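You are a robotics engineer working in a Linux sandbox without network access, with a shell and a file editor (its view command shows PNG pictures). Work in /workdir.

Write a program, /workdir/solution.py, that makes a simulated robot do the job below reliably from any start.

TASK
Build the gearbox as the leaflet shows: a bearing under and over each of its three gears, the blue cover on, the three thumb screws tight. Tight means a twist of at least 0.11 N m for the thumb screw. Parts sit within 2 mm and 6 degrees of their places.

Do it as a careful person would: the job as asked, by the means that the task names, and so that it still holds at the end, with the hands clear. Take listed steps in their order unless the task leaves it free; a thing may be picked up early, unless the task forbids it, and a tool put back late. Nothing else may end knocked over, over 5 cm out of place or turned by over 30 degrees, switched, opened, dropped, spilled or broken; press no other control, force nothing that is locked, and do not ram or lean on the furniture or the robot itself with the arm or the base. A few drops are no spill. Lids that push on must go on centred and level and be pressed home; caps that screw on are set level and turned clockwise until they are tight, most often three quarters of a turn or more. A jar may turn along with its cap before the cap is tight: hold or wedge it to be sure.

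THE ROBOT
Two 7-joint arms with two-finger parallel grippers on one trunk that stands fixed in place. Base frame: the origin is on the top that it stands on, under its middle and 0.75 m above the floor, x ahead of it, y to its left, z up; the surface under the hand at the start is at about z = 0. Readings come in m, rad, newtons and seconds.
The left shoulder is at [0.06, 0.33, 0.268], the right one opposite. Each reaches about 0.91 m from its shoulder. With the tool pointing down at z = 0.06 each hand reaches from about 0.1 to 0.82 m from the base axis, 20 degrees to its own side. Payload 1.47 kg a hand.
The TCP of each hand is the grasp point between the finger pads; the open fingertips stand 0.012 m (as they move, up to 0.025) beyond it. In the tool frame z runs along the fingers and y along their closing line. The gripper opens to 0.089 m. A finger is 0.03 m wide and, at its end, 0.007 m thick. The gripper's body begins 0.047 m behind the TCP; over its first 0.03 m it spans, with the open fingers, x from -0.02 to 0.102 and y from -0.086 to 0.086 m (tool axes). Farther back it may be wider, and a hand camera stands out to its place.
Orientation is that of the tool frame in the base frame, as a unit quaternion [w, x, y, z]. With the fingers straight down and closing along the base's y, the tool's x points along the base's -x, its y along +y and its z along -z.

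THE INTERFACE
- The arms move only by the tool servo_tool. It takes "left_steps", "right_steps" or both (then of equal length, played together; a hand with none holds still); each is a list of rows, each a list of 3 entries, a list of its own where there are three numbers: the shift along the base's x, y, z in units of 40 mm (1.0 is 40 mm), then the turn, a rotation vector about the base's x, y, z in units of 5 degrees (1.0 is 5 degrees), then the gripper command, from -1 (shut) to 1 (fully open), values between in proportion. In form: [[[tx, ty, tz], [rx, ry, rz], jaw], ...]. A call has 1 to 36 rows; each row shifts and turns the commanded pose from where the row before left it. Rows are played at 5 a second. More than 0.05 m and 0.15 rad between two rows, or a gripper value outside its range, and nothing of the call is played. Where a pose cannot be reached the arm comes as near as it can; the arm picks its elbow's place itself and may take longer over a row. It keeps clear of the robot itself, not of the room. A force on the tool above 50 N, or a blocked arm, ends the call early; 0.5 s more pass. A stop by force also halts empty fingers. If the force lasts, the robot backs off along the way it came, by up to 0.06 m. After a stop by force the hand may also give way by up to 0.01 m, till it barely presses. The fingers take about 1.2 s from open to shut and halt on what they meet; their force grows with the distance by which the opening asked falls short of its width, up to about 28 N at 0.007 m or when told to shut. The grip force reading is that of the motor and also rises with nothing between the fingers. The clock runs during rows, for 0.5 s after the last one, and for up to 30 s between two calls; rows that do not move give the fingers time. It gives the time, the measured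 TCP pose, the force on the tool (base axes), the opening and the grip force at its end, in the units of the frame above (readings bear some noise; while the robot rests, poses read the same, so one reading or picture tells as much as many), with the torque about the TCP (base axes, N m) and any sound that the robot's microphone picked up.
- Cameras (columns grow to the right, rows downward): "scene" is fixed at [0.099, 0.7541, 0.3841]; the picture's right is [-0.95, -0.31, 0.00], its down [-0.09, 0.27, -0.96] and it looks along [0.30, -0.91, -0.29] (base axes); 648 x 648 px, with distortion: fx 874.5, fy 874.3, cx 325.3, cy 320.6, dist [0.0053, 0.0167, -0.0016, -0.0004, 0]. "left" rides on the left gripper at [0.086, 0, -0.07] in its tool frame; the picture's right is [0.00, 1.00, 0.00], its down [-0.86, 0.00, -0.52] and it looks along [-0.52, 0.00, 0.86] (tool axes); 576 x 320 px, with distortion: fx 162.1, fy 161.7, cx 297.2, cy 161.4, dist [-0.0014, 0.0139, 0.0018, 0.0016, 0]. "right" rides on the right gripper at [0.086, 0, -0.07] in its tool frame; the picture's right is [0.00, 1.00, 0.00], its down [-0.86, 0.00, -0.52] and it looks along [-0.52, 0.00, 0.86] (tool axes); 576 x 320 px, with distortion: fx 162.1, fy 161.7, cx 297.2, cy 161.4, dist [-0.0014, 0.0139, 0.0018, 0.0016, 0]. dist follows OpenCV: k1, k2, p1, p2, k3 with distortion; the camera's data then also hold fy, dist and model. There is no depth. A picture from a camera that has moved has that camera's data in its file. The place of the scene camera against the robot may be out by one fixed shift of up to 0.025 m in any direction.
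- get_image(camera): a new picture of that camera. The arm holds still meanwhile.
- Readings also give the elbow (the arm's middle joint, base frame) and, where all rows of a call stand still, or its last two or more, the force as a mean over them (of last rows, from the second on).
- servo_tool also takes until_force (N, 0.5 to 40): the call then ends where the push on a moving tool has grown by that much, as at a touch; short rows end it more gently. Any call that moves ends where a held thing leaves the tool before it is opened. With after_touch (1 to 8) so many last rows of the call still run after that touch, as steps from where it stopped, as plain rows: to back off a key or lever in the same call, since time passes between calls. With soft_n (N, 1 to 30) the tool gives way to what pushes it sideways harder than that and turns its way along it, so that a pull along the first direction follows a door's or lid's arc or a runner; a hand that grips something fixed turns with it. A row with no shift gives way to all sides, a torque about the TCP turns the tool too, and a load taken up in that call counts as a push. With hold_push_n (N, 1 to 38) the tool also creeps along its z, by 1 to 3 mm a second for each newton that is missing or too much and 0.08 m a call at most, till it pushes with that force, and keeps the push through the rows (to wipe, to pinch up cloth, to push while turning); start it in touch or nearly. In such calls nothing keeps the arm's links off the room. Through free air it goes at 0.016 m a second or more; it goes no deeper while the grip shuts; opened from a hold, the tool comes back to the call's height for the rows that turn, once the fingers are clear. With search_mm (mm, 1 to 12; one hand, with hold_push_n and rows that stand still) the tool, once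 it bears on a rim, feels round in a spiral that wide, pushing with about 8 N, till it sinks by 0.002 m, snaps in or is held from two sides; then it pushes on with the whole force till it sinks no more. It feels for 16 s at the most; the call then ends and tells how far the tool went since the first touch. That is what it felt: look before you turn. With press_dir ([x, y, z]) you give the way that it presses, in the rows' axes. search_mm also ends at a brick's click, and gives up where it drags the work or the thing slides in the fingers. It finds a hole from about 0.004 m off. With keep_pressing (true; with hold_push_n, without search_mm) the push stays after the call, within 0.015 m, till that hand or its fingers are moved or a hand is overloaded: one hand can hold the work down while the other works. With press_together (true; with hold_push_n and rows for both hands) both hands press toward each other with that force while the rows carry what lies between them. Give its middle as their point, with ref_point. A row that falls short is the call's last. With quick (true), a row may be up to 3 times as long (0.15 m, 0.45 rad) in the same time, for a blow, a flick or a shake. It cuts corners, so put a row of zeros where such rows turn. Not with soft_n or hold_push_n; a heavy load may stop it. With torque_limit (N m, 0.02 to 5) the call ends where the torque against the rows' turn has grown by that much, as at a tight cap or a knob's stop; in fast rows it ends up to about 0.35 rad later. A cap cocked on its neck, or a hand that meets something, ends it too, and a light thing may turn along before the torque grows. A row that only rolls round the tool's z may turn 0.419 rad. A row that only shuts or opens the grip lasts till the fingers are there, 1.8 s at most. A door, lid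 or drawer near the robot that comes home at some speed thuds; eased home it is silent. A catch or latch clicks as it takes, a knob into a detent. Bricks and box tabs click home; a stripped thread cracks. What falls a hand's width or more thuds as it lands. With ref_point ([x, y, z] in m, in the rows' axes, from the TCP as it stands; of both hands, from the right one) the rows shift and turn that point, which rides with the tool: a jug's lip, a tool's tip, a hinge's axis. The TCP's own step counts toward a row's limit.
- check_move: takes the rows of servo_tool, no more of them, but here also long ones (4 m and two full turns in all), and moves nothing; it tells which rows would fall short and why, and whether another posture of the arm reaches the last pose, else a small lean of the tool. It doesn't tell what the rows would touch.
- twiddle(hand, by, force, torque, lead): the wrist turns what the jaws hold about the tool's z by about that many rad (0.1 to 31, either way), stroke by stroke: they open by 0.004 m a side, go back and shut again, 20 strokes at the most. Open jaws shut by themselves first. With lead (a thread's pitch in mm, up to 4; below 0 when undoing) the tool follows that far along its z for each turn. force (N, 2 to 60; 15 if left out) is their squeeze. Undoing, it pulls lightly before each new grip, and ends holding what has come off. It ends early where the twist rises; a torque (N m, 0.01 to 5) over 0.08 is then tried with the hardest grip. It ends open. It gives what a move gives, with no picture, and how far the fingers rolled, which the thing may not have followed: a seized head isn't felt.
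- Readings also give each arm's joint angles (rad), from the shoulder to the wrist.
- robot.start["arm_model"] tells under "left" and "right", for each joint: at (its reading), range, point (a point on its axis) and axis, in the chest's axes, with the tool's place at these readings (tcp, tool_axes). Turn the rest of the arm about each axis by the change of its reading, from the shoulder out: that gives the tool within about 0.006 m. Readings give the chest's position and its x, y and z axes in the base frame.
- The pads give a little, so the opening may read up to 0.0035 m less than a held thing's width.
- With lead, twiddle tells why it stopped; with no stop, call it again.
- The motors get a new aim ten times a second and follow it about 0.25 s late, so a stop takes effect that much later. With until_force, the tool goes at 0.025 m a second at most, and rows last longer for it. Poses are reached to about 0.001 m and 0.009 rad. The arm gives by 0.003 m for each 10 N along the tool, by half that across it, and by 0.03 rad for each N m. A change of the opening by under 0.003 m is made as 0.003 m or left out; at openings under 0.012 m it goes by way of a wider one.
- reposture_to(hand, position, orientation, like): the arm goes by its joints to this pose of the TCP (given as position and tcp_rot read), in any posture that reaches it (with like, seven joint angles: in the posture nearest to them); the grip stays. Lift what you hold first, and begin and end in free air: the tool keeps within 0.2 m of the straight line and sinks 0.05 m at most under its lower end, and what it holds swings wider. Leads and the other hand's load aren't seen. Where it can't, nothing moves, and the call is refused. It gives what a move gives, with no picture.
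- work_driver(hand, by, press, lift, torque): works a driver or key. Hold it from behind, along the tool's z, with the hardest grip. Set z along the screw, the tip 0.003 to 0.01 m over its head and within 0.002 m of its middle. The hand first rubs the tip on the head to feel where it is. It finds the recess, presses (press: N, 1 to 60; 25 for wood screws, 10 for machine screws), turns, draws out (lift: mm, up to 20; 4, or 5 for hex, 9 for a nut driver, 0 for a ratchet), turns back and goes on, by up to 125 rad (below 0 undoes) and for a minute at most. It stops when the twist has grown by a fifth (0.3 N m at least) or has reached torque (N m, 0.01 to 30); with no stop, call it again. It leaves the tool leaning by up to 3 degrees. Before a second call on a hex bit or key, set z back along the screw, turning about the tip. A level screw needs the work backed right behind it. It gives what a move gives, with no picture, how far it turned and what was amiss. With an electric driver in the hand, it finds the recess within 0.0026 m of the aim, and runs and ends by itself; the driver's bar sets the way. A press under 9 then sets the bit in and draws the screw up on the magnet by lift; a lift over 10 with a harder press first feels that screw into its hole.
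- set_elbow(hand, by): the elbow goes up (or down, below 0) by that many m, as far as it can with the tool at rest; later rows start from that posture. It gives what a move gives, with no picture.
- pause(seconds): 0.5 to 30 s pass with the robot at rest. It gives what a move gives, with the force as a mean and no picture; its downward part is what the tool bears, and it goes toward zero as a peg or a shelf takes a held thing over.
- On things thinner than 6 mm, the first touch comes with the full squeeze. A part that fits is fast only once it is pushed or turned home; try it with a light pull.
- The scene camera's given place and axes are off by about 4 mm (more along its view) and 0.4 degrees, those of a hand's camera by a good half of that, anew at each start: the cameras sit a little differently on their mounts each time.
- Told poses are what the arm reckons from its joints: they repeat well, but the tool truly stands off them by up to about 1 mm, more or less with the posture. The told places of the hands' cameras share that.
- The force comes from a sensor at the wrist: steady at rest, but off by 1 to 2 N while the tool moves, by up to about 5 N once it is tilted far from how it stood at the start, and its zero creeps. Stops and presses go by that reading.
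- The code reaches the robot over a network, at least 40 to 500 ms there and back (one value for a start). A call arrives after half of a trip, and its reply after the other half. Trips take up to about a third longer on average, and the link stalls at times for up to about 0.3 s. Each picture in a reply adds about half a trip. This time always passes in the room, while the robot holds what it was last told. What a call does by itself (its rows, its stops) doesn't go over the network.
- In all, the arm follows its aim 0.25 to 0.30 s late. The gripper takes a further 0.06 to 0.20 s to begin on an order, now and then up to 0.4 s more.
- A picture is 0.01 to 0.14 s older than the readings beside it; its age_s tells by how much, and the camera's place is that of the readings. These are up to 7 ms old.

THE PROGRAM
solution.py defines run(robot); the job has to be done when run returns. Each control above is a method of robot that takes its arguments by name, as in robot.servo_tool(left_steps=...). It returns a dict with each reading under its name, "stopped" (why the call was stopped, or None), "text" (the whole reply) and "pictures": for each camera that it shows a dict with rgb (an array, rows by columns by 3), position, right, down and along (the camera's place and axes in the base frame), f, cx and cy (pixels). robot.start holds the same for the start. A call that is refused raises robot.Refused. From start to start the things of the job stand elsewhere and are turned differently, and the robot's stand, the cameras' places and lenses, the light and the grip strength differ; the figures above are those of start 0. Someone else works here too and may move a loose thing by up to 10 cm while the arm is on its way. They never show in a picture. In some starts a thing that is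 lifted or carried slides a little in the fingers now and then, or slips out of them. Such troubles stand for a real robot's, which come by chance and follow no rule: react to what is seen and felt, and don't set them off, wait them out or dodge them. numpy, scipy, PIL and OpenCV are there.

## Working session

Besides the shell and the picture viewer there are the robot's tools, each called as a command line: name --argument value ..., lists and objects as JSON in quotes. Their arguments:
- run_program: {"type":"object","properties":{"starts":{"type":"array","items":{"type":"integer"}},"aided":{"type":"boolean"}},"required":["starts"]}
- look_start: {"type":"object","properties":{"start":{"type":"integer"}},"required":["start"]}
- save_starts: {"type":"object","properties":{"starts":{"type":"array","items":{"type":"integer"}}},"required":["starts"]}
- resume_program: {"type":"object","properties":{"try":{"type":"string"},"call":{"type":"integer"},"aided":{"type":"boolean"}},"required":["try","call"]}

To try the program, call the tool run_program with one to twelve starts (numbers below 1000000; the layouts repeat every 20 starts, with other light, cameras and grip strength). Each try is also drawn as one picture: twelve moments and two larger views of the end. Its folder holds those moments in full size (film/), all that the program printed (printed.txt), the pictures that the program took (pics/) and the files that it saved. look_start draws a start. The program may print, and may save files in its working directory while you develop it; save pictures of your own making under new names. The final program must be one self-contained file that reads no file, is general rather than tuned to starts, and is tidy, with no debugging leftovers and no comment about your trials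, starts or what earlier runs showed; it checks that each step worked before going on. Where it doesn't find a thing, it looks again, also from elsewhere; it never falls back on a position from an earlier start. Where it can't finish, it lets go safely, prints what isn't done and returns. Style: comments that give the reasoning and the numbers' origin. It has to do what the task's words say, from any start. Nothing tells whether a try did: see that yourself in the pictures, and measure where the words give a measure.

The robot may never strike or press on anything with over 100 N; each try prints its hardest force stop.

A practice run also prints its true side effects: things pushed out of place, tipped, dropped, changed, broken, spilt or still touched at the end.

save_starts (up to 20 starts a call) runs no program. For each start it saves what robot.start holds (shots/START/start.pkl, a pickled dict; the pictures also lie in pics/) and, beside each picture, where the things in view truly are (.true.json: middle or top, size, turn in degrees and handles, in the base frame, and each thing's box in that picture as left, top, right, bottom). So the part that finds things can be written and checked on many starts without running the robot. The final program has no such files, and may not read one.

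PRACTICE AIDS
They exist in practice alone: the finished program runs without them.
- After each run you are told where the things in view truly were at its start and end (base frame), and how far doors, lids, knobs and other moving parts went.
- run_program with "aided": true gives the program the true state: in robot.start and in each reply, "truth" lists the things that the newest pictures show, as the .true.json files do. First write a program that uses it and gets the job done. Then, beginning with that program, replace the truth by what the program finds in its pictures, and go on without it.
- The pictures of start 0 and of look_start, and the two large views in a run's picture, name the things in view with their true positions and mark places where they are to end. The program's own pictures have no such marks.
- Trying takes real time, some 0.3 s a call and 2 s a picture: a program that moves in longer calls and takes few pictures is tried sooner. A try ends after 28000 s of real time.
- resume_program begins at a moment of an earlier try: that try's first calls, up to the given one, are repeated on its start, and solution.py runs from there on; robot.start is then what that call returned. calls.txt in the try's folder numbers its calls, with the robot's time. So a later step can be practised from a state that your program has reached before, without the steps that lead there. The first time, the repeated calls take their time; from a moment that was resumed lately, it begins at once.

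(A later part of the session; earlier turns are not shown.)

View /workdir/view/a.png

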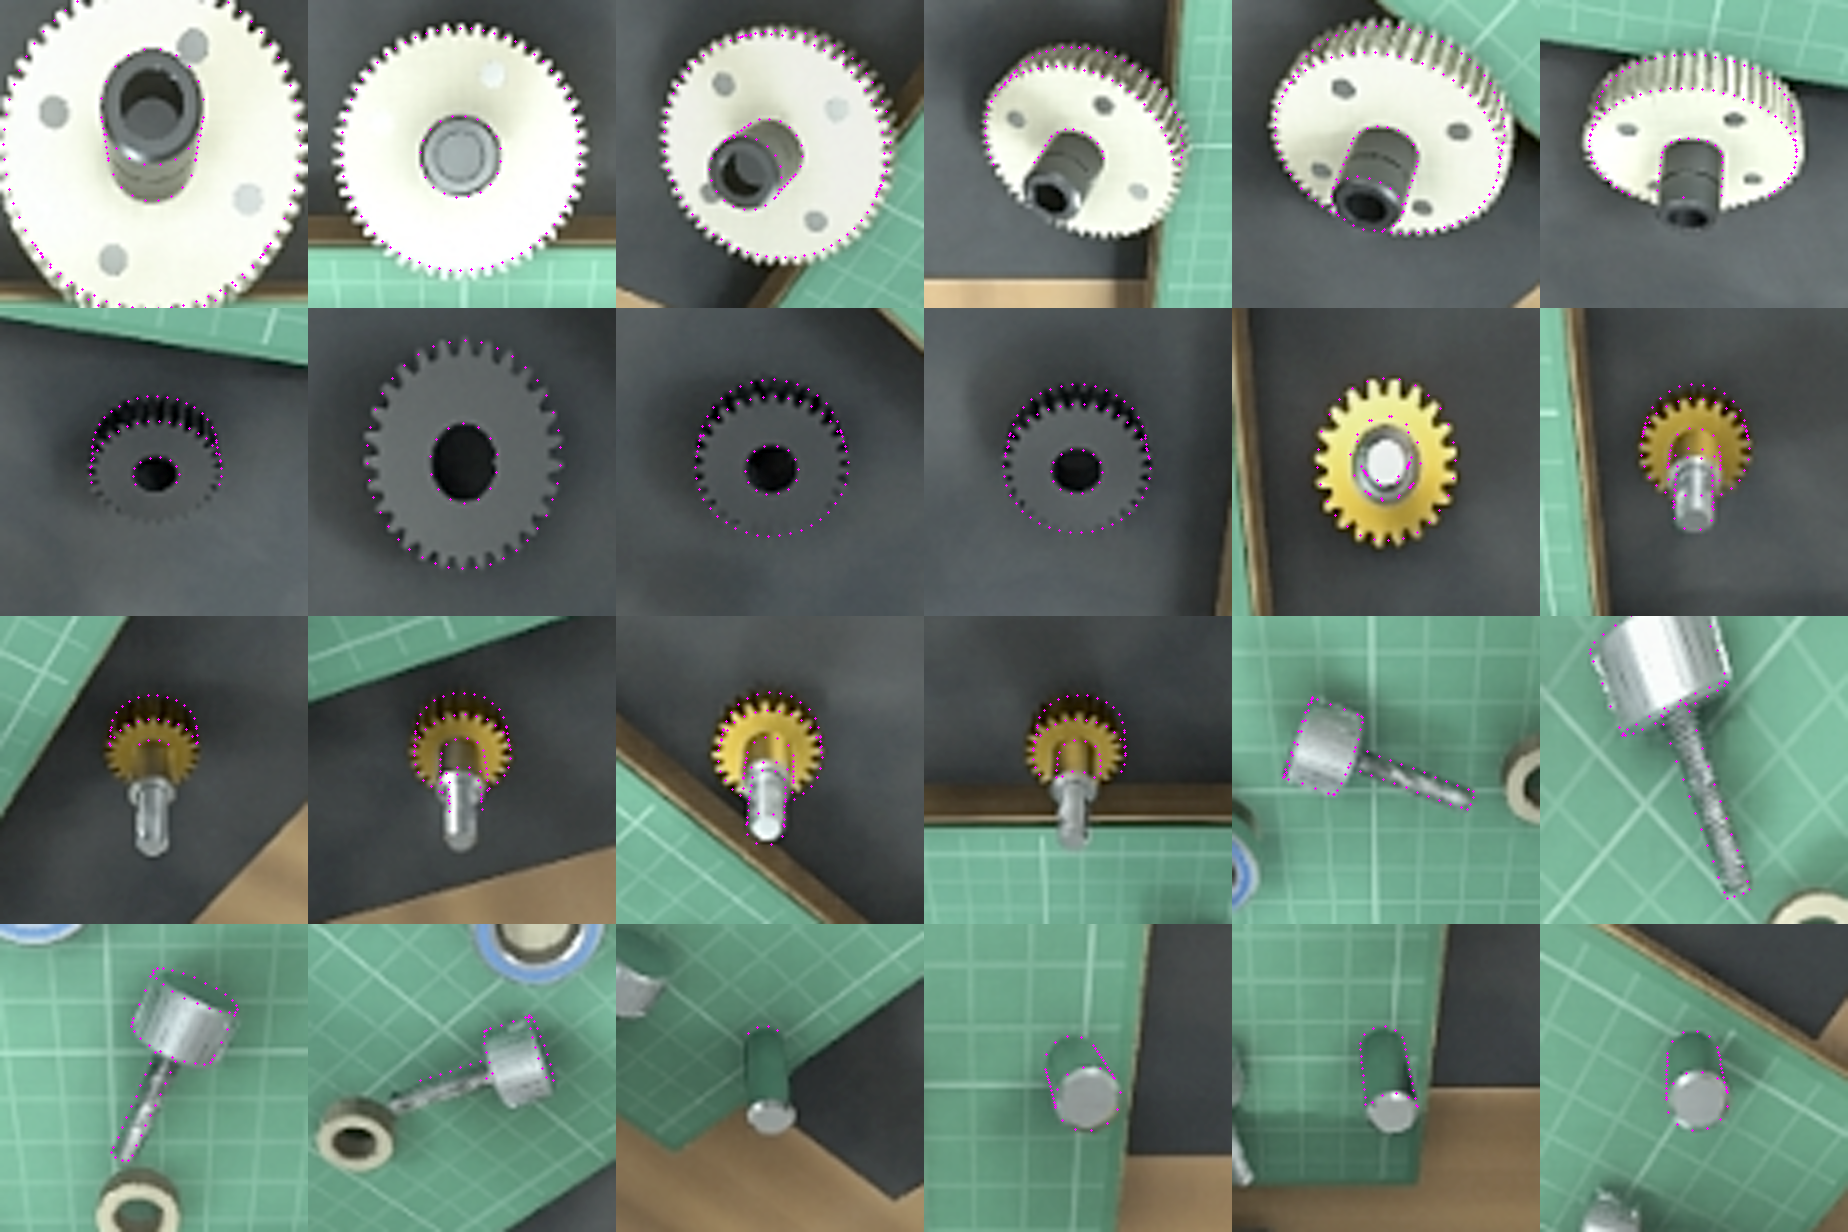

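```bash
cd /workdir; ls -la . src runs; cat src/10_geometry.py
```

```text
.:
total 100740
drwxr-xr-x  8 agent agent     4096 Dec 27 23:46 .
drwxr-xr-x 22 root  root      4096 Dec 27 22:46 ..
-rw-r--r--  1 agent agent 53750690 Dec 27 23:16 V004.pkl
-rw-r--r--  1 agent agent 49326255 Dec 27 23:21 V005.pkl
-rw-r--r--  1 agent agent     1528 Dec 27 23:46 dev.py
-rw-r--r--  1 agent agent     6555 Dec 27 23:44 dv.py
-rw-r--r--  1 agent agent     2071 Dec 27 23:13 exp_base.py
-rw-r--r--  1 agent agent     8172 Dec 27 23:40 exp_base2.py
-rw-r--r--  1 agent agent      778 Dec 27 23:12 mos.py
drwxr-xr-x  2 agent agent     4096 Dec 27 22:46 pics
drwxr-xr-x  9 agent agent     4096 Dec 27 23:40 runs
drwxr-xr-x 22 agent agent     4096 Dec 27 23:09 shots
-rw-r--r--  1 agent agent     9236 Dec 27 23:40 solution.py
drwxr-xr-x  2 agent agent     4096 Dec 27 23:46 src
drwxr-xr-x  3 agent agent     4096 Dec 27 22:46 start0
drwxr-xr-x  2 agent agent     4096 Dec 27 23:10 view

runs:
total 36
drwxr-xr-x 9 agent agent 4096 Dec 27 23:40 .
drwxr-xr-x 8 agent agent 4096 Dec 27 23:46 ..
drwxr-xr-x 3 agent agent 4096 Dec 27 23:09 002_start1
drwxr-xr-x 4 agent agent 4096 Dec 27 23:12 003_start0
drwxr-xr-x 4 agent agent 4096 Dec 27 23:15 004_start0
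drwxr-xr-x 4 agent agent 4096 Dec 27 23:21 005_start0
drwxr-xr-x 4 agent agent 4096 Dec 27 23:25 006_start0
drwxr-xr-x 4 agent agent 4096 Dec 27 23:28 007_start0
drwxr-xr-x 4 agent agent 4096 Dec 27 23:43 008_start0

src:
total 32
drwxr-xr-x 2 agent agent 4096 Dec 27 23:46 .
drwxr-xr-x 8 agent agent 4096 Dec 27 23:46 ..
-rw-r--r-- 1 agent agent 3863 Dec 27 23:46 10_geometry.py
-rw-r--r-- 1 agent agent 6508 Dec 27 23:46 20_shapes.py
-rw-r--r-- 1 agent agent 9771 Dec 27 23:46 30_vision.py
"""Builds the gearbox in the order of its leaflet.

The cutting mat on the parts board carries a 10 mm grid.  Every hand picture is registered to
that grid, so the camera, the hand and the parts are all known in one frame, the board's, free
of the errors of the camera mount and of the arm.  Parts are found by fitting their outlines
to several pictures.  They are put in by feel, and each is checked in place before the next.

Lengths are in mm and angles in degrees.  The board's frame has its origin under the board's
middle at table level, x toward the leaflet, y to the robot's left and z up.
"""
import itertools
import re

import cv2
import numpy as np
from scipy import ndimage
from scipy.spatial.transform import Rotation

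X, Y, Z = np.eye(3)
HAND_DOWN = np.diag([-1.0, 1.0, -1.0])  # fingers down, closing along y, camera toward -x


class Setback(Exception):
    """An attempt did not work out; the step may be tried again."""


class Stuck(Exception):
    """The job cannot be carried on."""


# ------------------------------------------------------------------------------- geometry

def unit(v):
    return v / np.maximum(np.linalg.norm(v, axis=-1, keepdims=True), 1e-9)


def turn(axis, degrees):
    return Rotation.from_rotvec(np.multiply.outer(np.radians(degrees), axis)).as_matrix()


def rotation_vector(R):
    return Rotation.from_matrix(R).as_rotvec()


def angle_between(a, b):
    return np.degrees(np.arccos(np.clip(unit(a) @ unit(b), -1, 1)))


def swing(a, b):
    """The shortest rotation that takes direction a to direction b."""
    normal = np.cross(a, b)
    if np.linalg.norm(normal) < 1e-6:
        normal = np.cross(a, X if abs(a[0]) < 0.9 else Y)
    return turn(unit(normal), angle_between(a, b))


def wrap(degrees):
    return (degrees + 180) % 360 - 180


def bearing_of(v):
    return np.degrees(np.arctan2(v[1], v[0]))


def on_circle(degrees):
    a = np.radians(degrees)
    return np.stack([np.cos(a), np.sin(a), 0 * a], -1)


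class Pose:
    """A frame's origin p and axes R (as columns).  Calling it maps points out of the frame."""

    def __init__(self, p=(0, 0, 0), R=None):
        self.p = np.array(p, float)
        self.R = np.eye(3) if R is None else np.array(R, float)

    def __call__(self, points):
        return np.asarray(points) @ self.R.T + self.p

    def __matmul__(self, other):
        return Pose(self(other.p), self.R @ other.R)

    def inverse(self):
        return Pose(-self.p @ self.R, self.R.T)

    def moved(self, by):
        return Pose(self.p + by, self.R)

    def nudged(self, step):
        """Shifted by step[:3] and turned about its origin by step[3:] (radians)."""
        return Pose(self.p + step[:3], Rotation.from_rotvec(step[3:]).as_matrix() @ self.R)

    def step_from(self, other):
        return np.r_[self.p - other.p, rotation_vector(self.R @ other.R.T)]

    @property
    def axis(self):
        return self.R[:, 2]


def stiffness(shift, tilt, axes=np.eye(3)):
    """Information matrix of a pose known to so many mm and degrees along and about `axes`."""
    sigma = np.r_[np.broadcast_to(shift, 3), np.radians(np.broadcast_to(tilt, 3))]
    frame = np.kron(np.eye(2), axes)
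    return frame @ np.diag(sigma ** -2.0) @ frame.T


def robust_step(J, miss, weight, prior, off_prior, scale):
    """Least squares step for J @ step = miss in which misses beyond `scale` count for little."""
    step = np.zeros(6)
    for softness in (3, 2, 1.4, 1, 1):
        w = weight / (1 + ((miss - J @ step) / (scale * softness)) ** 2) ** 2
        step = np.linalg.solve((J.T * w) @ J + prior, (J.T * w) @ miss - prior @ off_prior)
    return step


def peak_offset(left, middle, right):
    """Where a parabola through three samples peaks, in samples from the middle one."""
    return np.clip(0.5 * (left - right) / np.minimum(left - 2 * middle + right, -1e-9), -1, 1)
```

```bash
cd /workdir; cat src/20_shapes.py; cat src/30_vision.py
```

```text
# --------------------------------------------------------------- the kit and the gripper
# All sizes are those of the kit itself, measured against the mat's grid.

MAT = 16.0                               # height of the board's top
BOARD_HALF = np.array([140.0, 260.0])
DIFF_SEAT, IDLER_SEAT, TOP_SEAT = (0, 28), (0, -11), (0, -35)
BOSSES = [(0, 66), (-33, -30), (33, -30)]
FLOOR, POCKET_RIM, WALL_RIM = 19.0, 23.0, 29.0
SMALL_POSTS = [(-25, -125), (-85, -125), (-25, -175), (-85, -175)]
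LARGE_POSTS = [(-85, 130), (-85, 190)]
POST_TOP = 24.0                          # where a bearing rests on its post
# What else is fixed to the board, as x, y, radius, top: the pegs round the housing, three
# sleeves, three rings, and the posts with their pins.
FIXTURES = ([(s * x, y, 4, 24) for s in (-1, 1) for x, y in ((35.6, 28), (25.3, 53), (21, -56))]
            + [(-90, y, 6.5, 30) for y in (-55, 0, 55)]
            + [(0, 135, 11.5, 21), (85, 135, 9, 21), (-15, 205, 9, 23)]
            + [(x, y, 7.5, 27) for x, y in SMALL_POSTS] + [(x, y, 10, 27) for x, y in LARGE_POSTS])


class Turned:
    """A part that is round about its z axis, with its origin at the middle of its lower end.

    steps are its cylinders (radius, from, to); rings are further circles on its end faces
    (radius, height, +1 if facing up).
    """

    def __init__(self, name, steps, rings=()):
        self.name, self.steps = name, np.array(steps, float)
        self.length, self.radius = self.steps[:, 2].max(), self.steps[:, 0].max()
        self.middle = Z * self.length / 2
        circles = [(r, h, 0) for r, *ends in steps for h in ends] + list(rings)
        rows = []
        for r, h, facing in circles:
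            count = 2 * max(4, int(np.pi * r / 2.2))
            rows += [(r, a, h, facing) for a in (np.arange(count) + 0.5) * 2 * np.pi / count]
        self.circle_count = len(rows)
        for r, low, high in steps:
            heights = np.linspace(low + 1, high - 1, max(2, int((high - low) / 2.2)))
            rows += [(r, side, h, 0) for side in (-1, 1) for h in heights]
        self.marks = np.array(rows).T
        self.skin = np.concatenate([on_circle(np.arange(0, 360, 90 / np.ceil(r / 2))) * r + Z * h
                                    for r, low, high in steps
                                    for h in np.linspace(low, high, int((high - low) / 4) + 2)])

    def outline(self, p, R, eye):
        """Edge points, their tangents and whether `eye` sees them, for a stack of poses."""
        r, a, h, facing = self.marks
        axis = R[:, :, 2]
        eye_h = np.sum((eye - p) * axis, 1)[:, None]
        across = eye - p - eye_h * axis
        eye_r = np.linalg.norm(across, axis=1)[:, None] + 1e-6
        frame = np.stack([unit(across), np.cross(axis, unit(across)), axis], 1)
        flank = np.arange(len(r)) >= self.circle_count
        a = np.where(flank, a * np.arccos(np.minimum(r / eye_r, 1)), a)
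        x, y = r * np.cos(a), r * np.sin(a)
        seen = (facing * (eye_h - h) >= 0) & (~flank | (eye_r > r))
        dx, dy, dh = eye_r - x, -y, eye_h - h + 1e-6
        square = dx * dx + dy * dy + 1e-9
        nearest = -(x * dx + y * dy) / square
        for radius, low, high in self.steps + (-0.15, 0.15, -0.15):
            # The line of sight is inside this cylinder from `enter` to `leave`.
            half = np.sqrt(np.maximum(nearest ** 2 - (x * x + y * y - radius ** 2) / square, 0))
            ends = (low - h) / dh, (high - h) / dh
            enter = np.maximum(np.maximum(nearest - half, np.minimum(*ends)), 0)
            leave = np.minimum(nearest + half, np.maximum(*ends))
            seen &= leave <= enter
        tangent = np.where(flank[:, None], Z, np.stack([-np.sin(a), np.cos(a), 0 * a], -1))
        return np.stack([x, y, h + 0 * x], -1) @ frame + p[:, None], tangent @ frame, seen


class Casing:
    """A half of the housing: flat loops of edges that face up, in its own frame."""

    def __init__(self, name, loops, skin, middle):
        self.name, self.skin, self.middle = name, skin, np.array(middle, float)
        points, tangents = [], []
        for loop in loops:
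            for a, b in zip(loop, np.roll(loop, -1, 0)):
                count = max(1, round(np.linalg.norm(b - a) / 2.5))
                points += [a + (b - a) * (i + 0.5) / count for i in range(count)]
                tangents += [unit(b - a)] * count
        self.points, self.tangents = np.array(points), np.array(tangents)

    def outline(self, p, R, eye):
        points = self.points @ R.transpose(0, 2, 1) + p[:, None]
        seen = np.sum((eye - points) * R[:, None, :, 2], -1) > 0
        return points, self.tangents @ R.transpose(0, 2, 1), seen


def ring(x, y, radius, z):
    """A polygon whose sides touch the circle, so that their middles lie on it."""
    count = max(10, int(radius * 2.5))
    return on_circle(np.arange(count) * 360 / count) * radius / np.cos(np.pi / count) + (x, y, z)


def wall(inset, z):
    """The housing's outline: two twelve-sided ends round the outer gears."""
    half = on_circle(np.arange(0, 181, 30))
    return np.r_[half * (30.5 - inset) + (*DIFF_SEAT, z), -half * (24.5 - inset) + (*TOP_SEAT, z)]


def filled(loop, spacing=3.0):
    """A loop's corners and a lattice of points inside it."""
    low, high = loop.min(0), loop.max(0)
    contour = loop[:, :2].astype(np.float32)
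    lattice = itertools.product(*(np.arange(low[i], high[i] + 1, spacing) for i in (0, 1)))
    inside = [(*q, low[2]) for q in lattice if cv2.pointPolygonTest(contour, q, False) >= 0]
    return np.r_[loop, np.reshape(inside, (-1, 3))]


SMALL_BEARING = Turned("small bearing", [(9.5, 0, 7)],
                       [(r, h, f) for r in (5, 6.6, 8) for h, f in ((0, -1), (7, 1))])
LARGE_BEARING = Turned("large bearing", [(12, 0, 7)],
                       [(r, h, f) for r in (7.5, 9.1, 10.4) for h, f in ((0, -1), (7, 1))])
IDLER_SHAFT = Turned("idler shaft", [(4.8, 0, 24)])
IDLER_GEAR = Turned("idler gear", [(14.5, 0, 10)], [(5.1, 0, -1), (5.1, 10, 1)])
DIFF_GEAR = Turned("differential gear", [(7.3, 0, 7), (24.5, 7, 17), (7.3, 17, 33)])
TOP_SHAFT = Turned("top shaft", [(4.8, 0, 7), (10.5, 7, 17), (4.8, 17, 28), (3.2, 28, 44)])
SCREW = Turned("thumb screw", [(2, 0, 26), (8, 26, 36)])

LOWER_HALF = Casing(
    "lower half",
    [wall(0, WALL_RIM), wall(2.5, WALL_RIM)]
    + [ring(*b, r, z) for b in BOSSES for r, z in ((6.25, WALL_RIM), (2.5, WALL_RIM - 0.8))],
    np.concatenate([filled(wall(0, WALL_RIM))]), (0, 6, WALL_RIM))

# --------------------------------------------------------------------------------- vision

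def greenish(rgb):
    """Where a picture shows the mat.  Ratios of the colours do not change with the light."""
    r, g, b = np.log(cv2.GaussianBlur(rgb.astype(np.float32), (0, 0), 0.8) + 4).transpose(2, 0, 1)
    return (g - r > 0.12) & (g - b > 0.04) & (g - b < 1.1 * (g - r))


def sample(image, uv):
    """The image's values at any array of pixel places; 0 outside it."""
    flat = uv.reshape(-1, 2).astype(np.float32)
    rows = np.concatenate([flat, np.zeros((-len(flat) % 1024, 2), np.float32)]).reshape(-1, 1024, 2)
    if not len(rows):
        return np.zeros(uv.shape[:-1] + image.shape[2:], image.dtype)
    values = cv2.remap(image, rows, None, cv2.INTER_LINEAR)
    return values.reshape(-1, *image.shape[2:])[:len(flat)].reshape(uv.shape[:-1] + image.shape[2:])


def told_camera(picture):
    """The camera's pose in the base frame, as the robot tells it."""
    axes = np.array([picture["right"], picture["down"], picture["along"]]).T
    return Pose(np.multiply(picture["position"], 1000), Rotation.from_matrix(axes).as_matrix())


class View:
    """A picture, the pose of its camera, and the maps that are worked out from it."""

    def __init__(self, picture, pose):
        self.rgb, self.pose = picture["rgb"], pose
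        self.focal = np.array([picture["f"], picture.get("fy", picture["f"])])
        self.centre = np.array([picture["cx"], picture["cy"]])
        self.lens = np.array(picture.get("dist", np.zeros(5)), float)
        self.free = np.zeros(self.rgb.shape[:2], np.float32)  # 1 where nothing is in the way
        self.free[3:-3, 3:-3] = 1
        self.registered = False
        # In the logarithm an edge is as strong in shade as in light; 25 keeps grain in the
        # darkest parts from counting as edges.
        tone = np.log(self.rgb.astype(np.float32) + 25)
        self.tone = cv2.GaussianBlur(tone, (0, 0), 0.6)
        self.slopes = [cv2.Scharr(self.tone, -1, dx, 1 - dx, scale=1 / 32) for dx in (1, 0)]
        gx, gy = self.slopes
        xx, yy, xy = (cv2.GaussianBlur(np.mean(m, 2), (0, 0), 0.7) for m in (gx * gx, gy * gy, gx * gy))
        self.faint = max(0.03, 2.5 * float(np.sqrt(np.median(xx + yy))))
        # Edge directions as doubled angles: length 1 on a clear edge and 0 on an even surface.
        self.edges = np.dstack([xx - yy, 2 * xy]) / (xx + yy + self.faint ** 2)[..., None]
        self.busy = (xx + yy) / (xx + yy + (2 * self.faint) ** 2)

    def project(self, points):
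        q = (np.asarray(points) - self.pose.p) @ self.pose.R
        depth = np.maximum(q[..., 2], 1e-3)
        x, y = np.clip(q[..., 0] / depth, -4, 4), np.clip(q[..., 1] / depth, -4, 4)
        k1, k2, p1, p2, k3 = self.lens
        r2 = x * x + y * y
        gain = 1 + r2 * (k1 + r2 * (k2 + r2 * k3))
        bent = np.stack([x * gain + 2 * p1 * x * y + p2 * (r2 + 2 * x * x),
                         y * gain + 2 * p2 * x * y + p1 * (r2 + 2 * y * y)], -1)
        return np.where((r2 < 6)[..., None], bent * self.focal + self.centre, -100)

    def sees(self, points):
        return sample(self.free, self.project(points)) > 0.99

    def hide(self, points, margin=2):
        """Marks what lies behind a convex thing as not seen."""
        uv = self.project(points)
        uv = uv[uv[:, 0] != -100]
        if len(uv) > 2:
            hull = cv2.convexHull(np.round(uv).astype(np.int32))
            cv2.fillConvexPoly(self.free, hull, 0)
            cv2.polylines(self.free, [hull], True, 0, 2 * margin + 1)

    def grid_lines(self, reach):
        """Each visible 10 mm piece of a grid line: its axis, its true place, where it appears."""
        xs, ys = (np.arange(-h, h + 0.1, 0.5) for h in BOARD_HALF)
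        uv = self.project(np.stack(np.broadcast_arrays(xs[:, None], ys, MAT), -1)).astype(np.float32)
        mat = cv2.erode(greenish(self.rgb) * self.free, np.ones((3, 3)))
        grey = np.log(self.rgb.astype(np.float32).mean(2) + 4)
        grey, mat = cv2.remap(grey, uv, None, cv2.INTER_CUBIC), cv2.remap(mat, uv, None, cv2.INTER_LINEAR)
        found, n = [], round(reach * 2)
        for axis, (image, clear) in enumerate(((grey, mat > 0.9), (grey.T, mat.T > 0.9))):
            cells = (len(image), -1, 20)
            profile = image[:, :-1].reshape(cells)[:, :, 3:18].mean(2)
            ridge = (ndimage.gaussian_filter1d(profile, 1.3, 0) - ndimage.gaussian_filter1d(profile, 3, 0))
            lines = np.arange(20, len(image) - 19, 20)[:, None]
            window = ridge[lines + np.arange(-n, n + 1)]
            best = window.argmax(1)
            good = clear[:, :-1].reshape(cells).all(2)[lines + np.arange(-8, 9)].all(1)
            i, j = np.nonzero(good & (best > 0) & (best < 2 * n) & (window.max(1) > 0.003))
            k = best[i, j]
            place = lines[i, 0] / 2 - BOARD_HALF[axis]
            appears = np.full((len(i), 3), MAT)
            appears[:, axis] = place + (k - n + peak_offset(*(window[i, k + d, j] for d in (-1, 0, 1)))) / 2
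            appears[:, 1 - axis] = j * 10 + 5 - BOARD_HALF[1 - axis]
            found.append((np.full(len(i), axis), place, appears, window[i, k, j]))
        return [np.concatenate(column) for column in zip(*found)]

    def register(self, doubt=1.5, reaches=(3.5, 2)):
        """Corrects the camera's pose, known to `doubt` mm, so that the grid lines fall in place."""
        expected = self.pose
        prior = stiffness(doubt, doubt / 6)
        for reach in reaches:
            axis, place, appears, _ = self.grid_lines(reach)
            if len(axis) == 0 or min(np.sum(axis == 0), np.sum(axis == 1)) < 30:
                self.pose = expected
                return False
            across, ray, row = np.eye(3)[axis], appears - self.pose.p, np.arange(len(axis))
            pixel = 1 / np.linalg.norm(self.project(appears + across) - self.project(appears), axis=1)
            sigma = np.hypot(0.2 * pixel, 0.15)
            slide = across - Z * (ray[row, axis] / ray[:, 2])[:, None]
            J = np.hstack([slide, np.cross(ray, slide)]) / sigma[:, None]
            miss = (place - appears[row, axis]) / sigma
            step = robust_step(J, miss, 0.2, prior, self.pose.step_from(expected), max(2, 1.2 * reach))
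            self.pose = self.pose.nudged(step)
        self.registered = bool(np.median(abs(miss - J @ step)) < 1.2)
        if not self.registered:
            self.pose = expected
        return self.registered

    def grid_slip(self):
        """By how many mm the grid is taken for a neighbouring line: every fifth line is bolder."""
        axis, place, _, strength = self.grid_lines(2)
        slip = np.zeros(3)
        for a in (0, 1):
            groups = [strength[(axis == a) & ((place - d) % 50 == 0)] for d in range(-20, 21, 10)]
            slip[a] = 10 * np.argmax([g.mean() if len(g) else 0 for g in groups]) - 20
        return slip

    def outline(self, shape, p, R):
        """A shape's edge points, their pixels, their normals in the picture, and which show."""
        points, tangents, seen = shape.outline(p, R, self.pose.p)
        uv = self.project(points)
        along = self.project(points + 0.3 * tangents) - uv
        normals = unit(np.stack([-along[..., 1], along[..., 0]], -1))
        return points, uv, normals, seen


def doubled(normals):
    x, y = normals[..., 0], normals[..., 1]
    return np.stack([x * x - y * y, 2 * x * y], -1)


def agreement(shape, pose, views):
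    """How well the pictures' edges follow the outline: 0 by chance, toward 1 on the part."""
    total = count = 0
    for view in views:
        _, uv, normals, seen = view.outline(shape, pose.p[None], pose.R[None])
        seen &= sample(view.free, uv) > 0.99
        total += np.sum(sample(view.edges, uv[seen]) * doubled(normals[seen]))
        count += seen.sum()
    return float(total / max(count, 30))


def fit(shape, pose, views, prior, reaches=(3.5, 2.5, 1.5, 1.5)):
    """Draws a shape's outline onto the nearest edges; `prior` ties it to the given pose."""
    pivot = Pose(shape.middle)
    now = first = pose @ pivot
    for reach in reaches:
        pose = now @ pivot.inverse()
        offsets = np.arange(-reach - 0.5, reach + 0.6, 0.5)
        J, miss, weight = [np.zeros((0, 6))], [np.zeros(0)], [np.zeros(0)]
        for view in views:
            points, uv, normals, seen = view.outline(shape, pose.p[None], pose.R[None])
            seen &= sample(view.free, uv) > 0.99
            points, uv, normals = points[seen], uv[seen], normals[seen]
            probes = uv[:, None] + normals[:, None] * offsets[:, None]
            gx, gy = (sample(g, probes) for g in view.slopes)
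            nx, ny = normals.T[..., None, None]
            across, along = np.mean((gx * nx + gy * ny) ** 2, 2), np.mean((gx * ny - gy * nx) ** 2, 2)
            slope = np.sqrt(across)
            peaks = (slope[:, 1:-1] >= slope[:, :-2]) & (slope[:, 1:-1] >= slope[:, 2:])
            clear = np.maximum(across - along, 0) / (across + along + view.faint ** 2)
            merit = peaks * (clear * slope ** 0.3 * np.exp(-0.7 * (offsets / reach) ** 2))[:, 1:-1]
            row, k = np.arange(len(uv)), merit.argmax(1) + 1
            miss.append(offsets[k] + 0.5 * peak_offset(*(slope[row, k + d] for d in (-1, 0, 1))))
            weight.append(clear[row, k] * peaks[row, k - 1])
            pull = np.stack([np.sum((view.project(points + 0.1 * e) - uv) * normals, 1) for e in np.eye(3)], 1)
            J.append(np.hstack([pull, np.cross(points - now.p, pull)]) * 10)
        now = now.nudged(robust_step(np.vstack(J), np.concatenate(miss), np.concatenate(weight),
                                     prior, now.step_from(first), 0.4 + 0.4 * reach))
    return now @ pivot.inverse()
```

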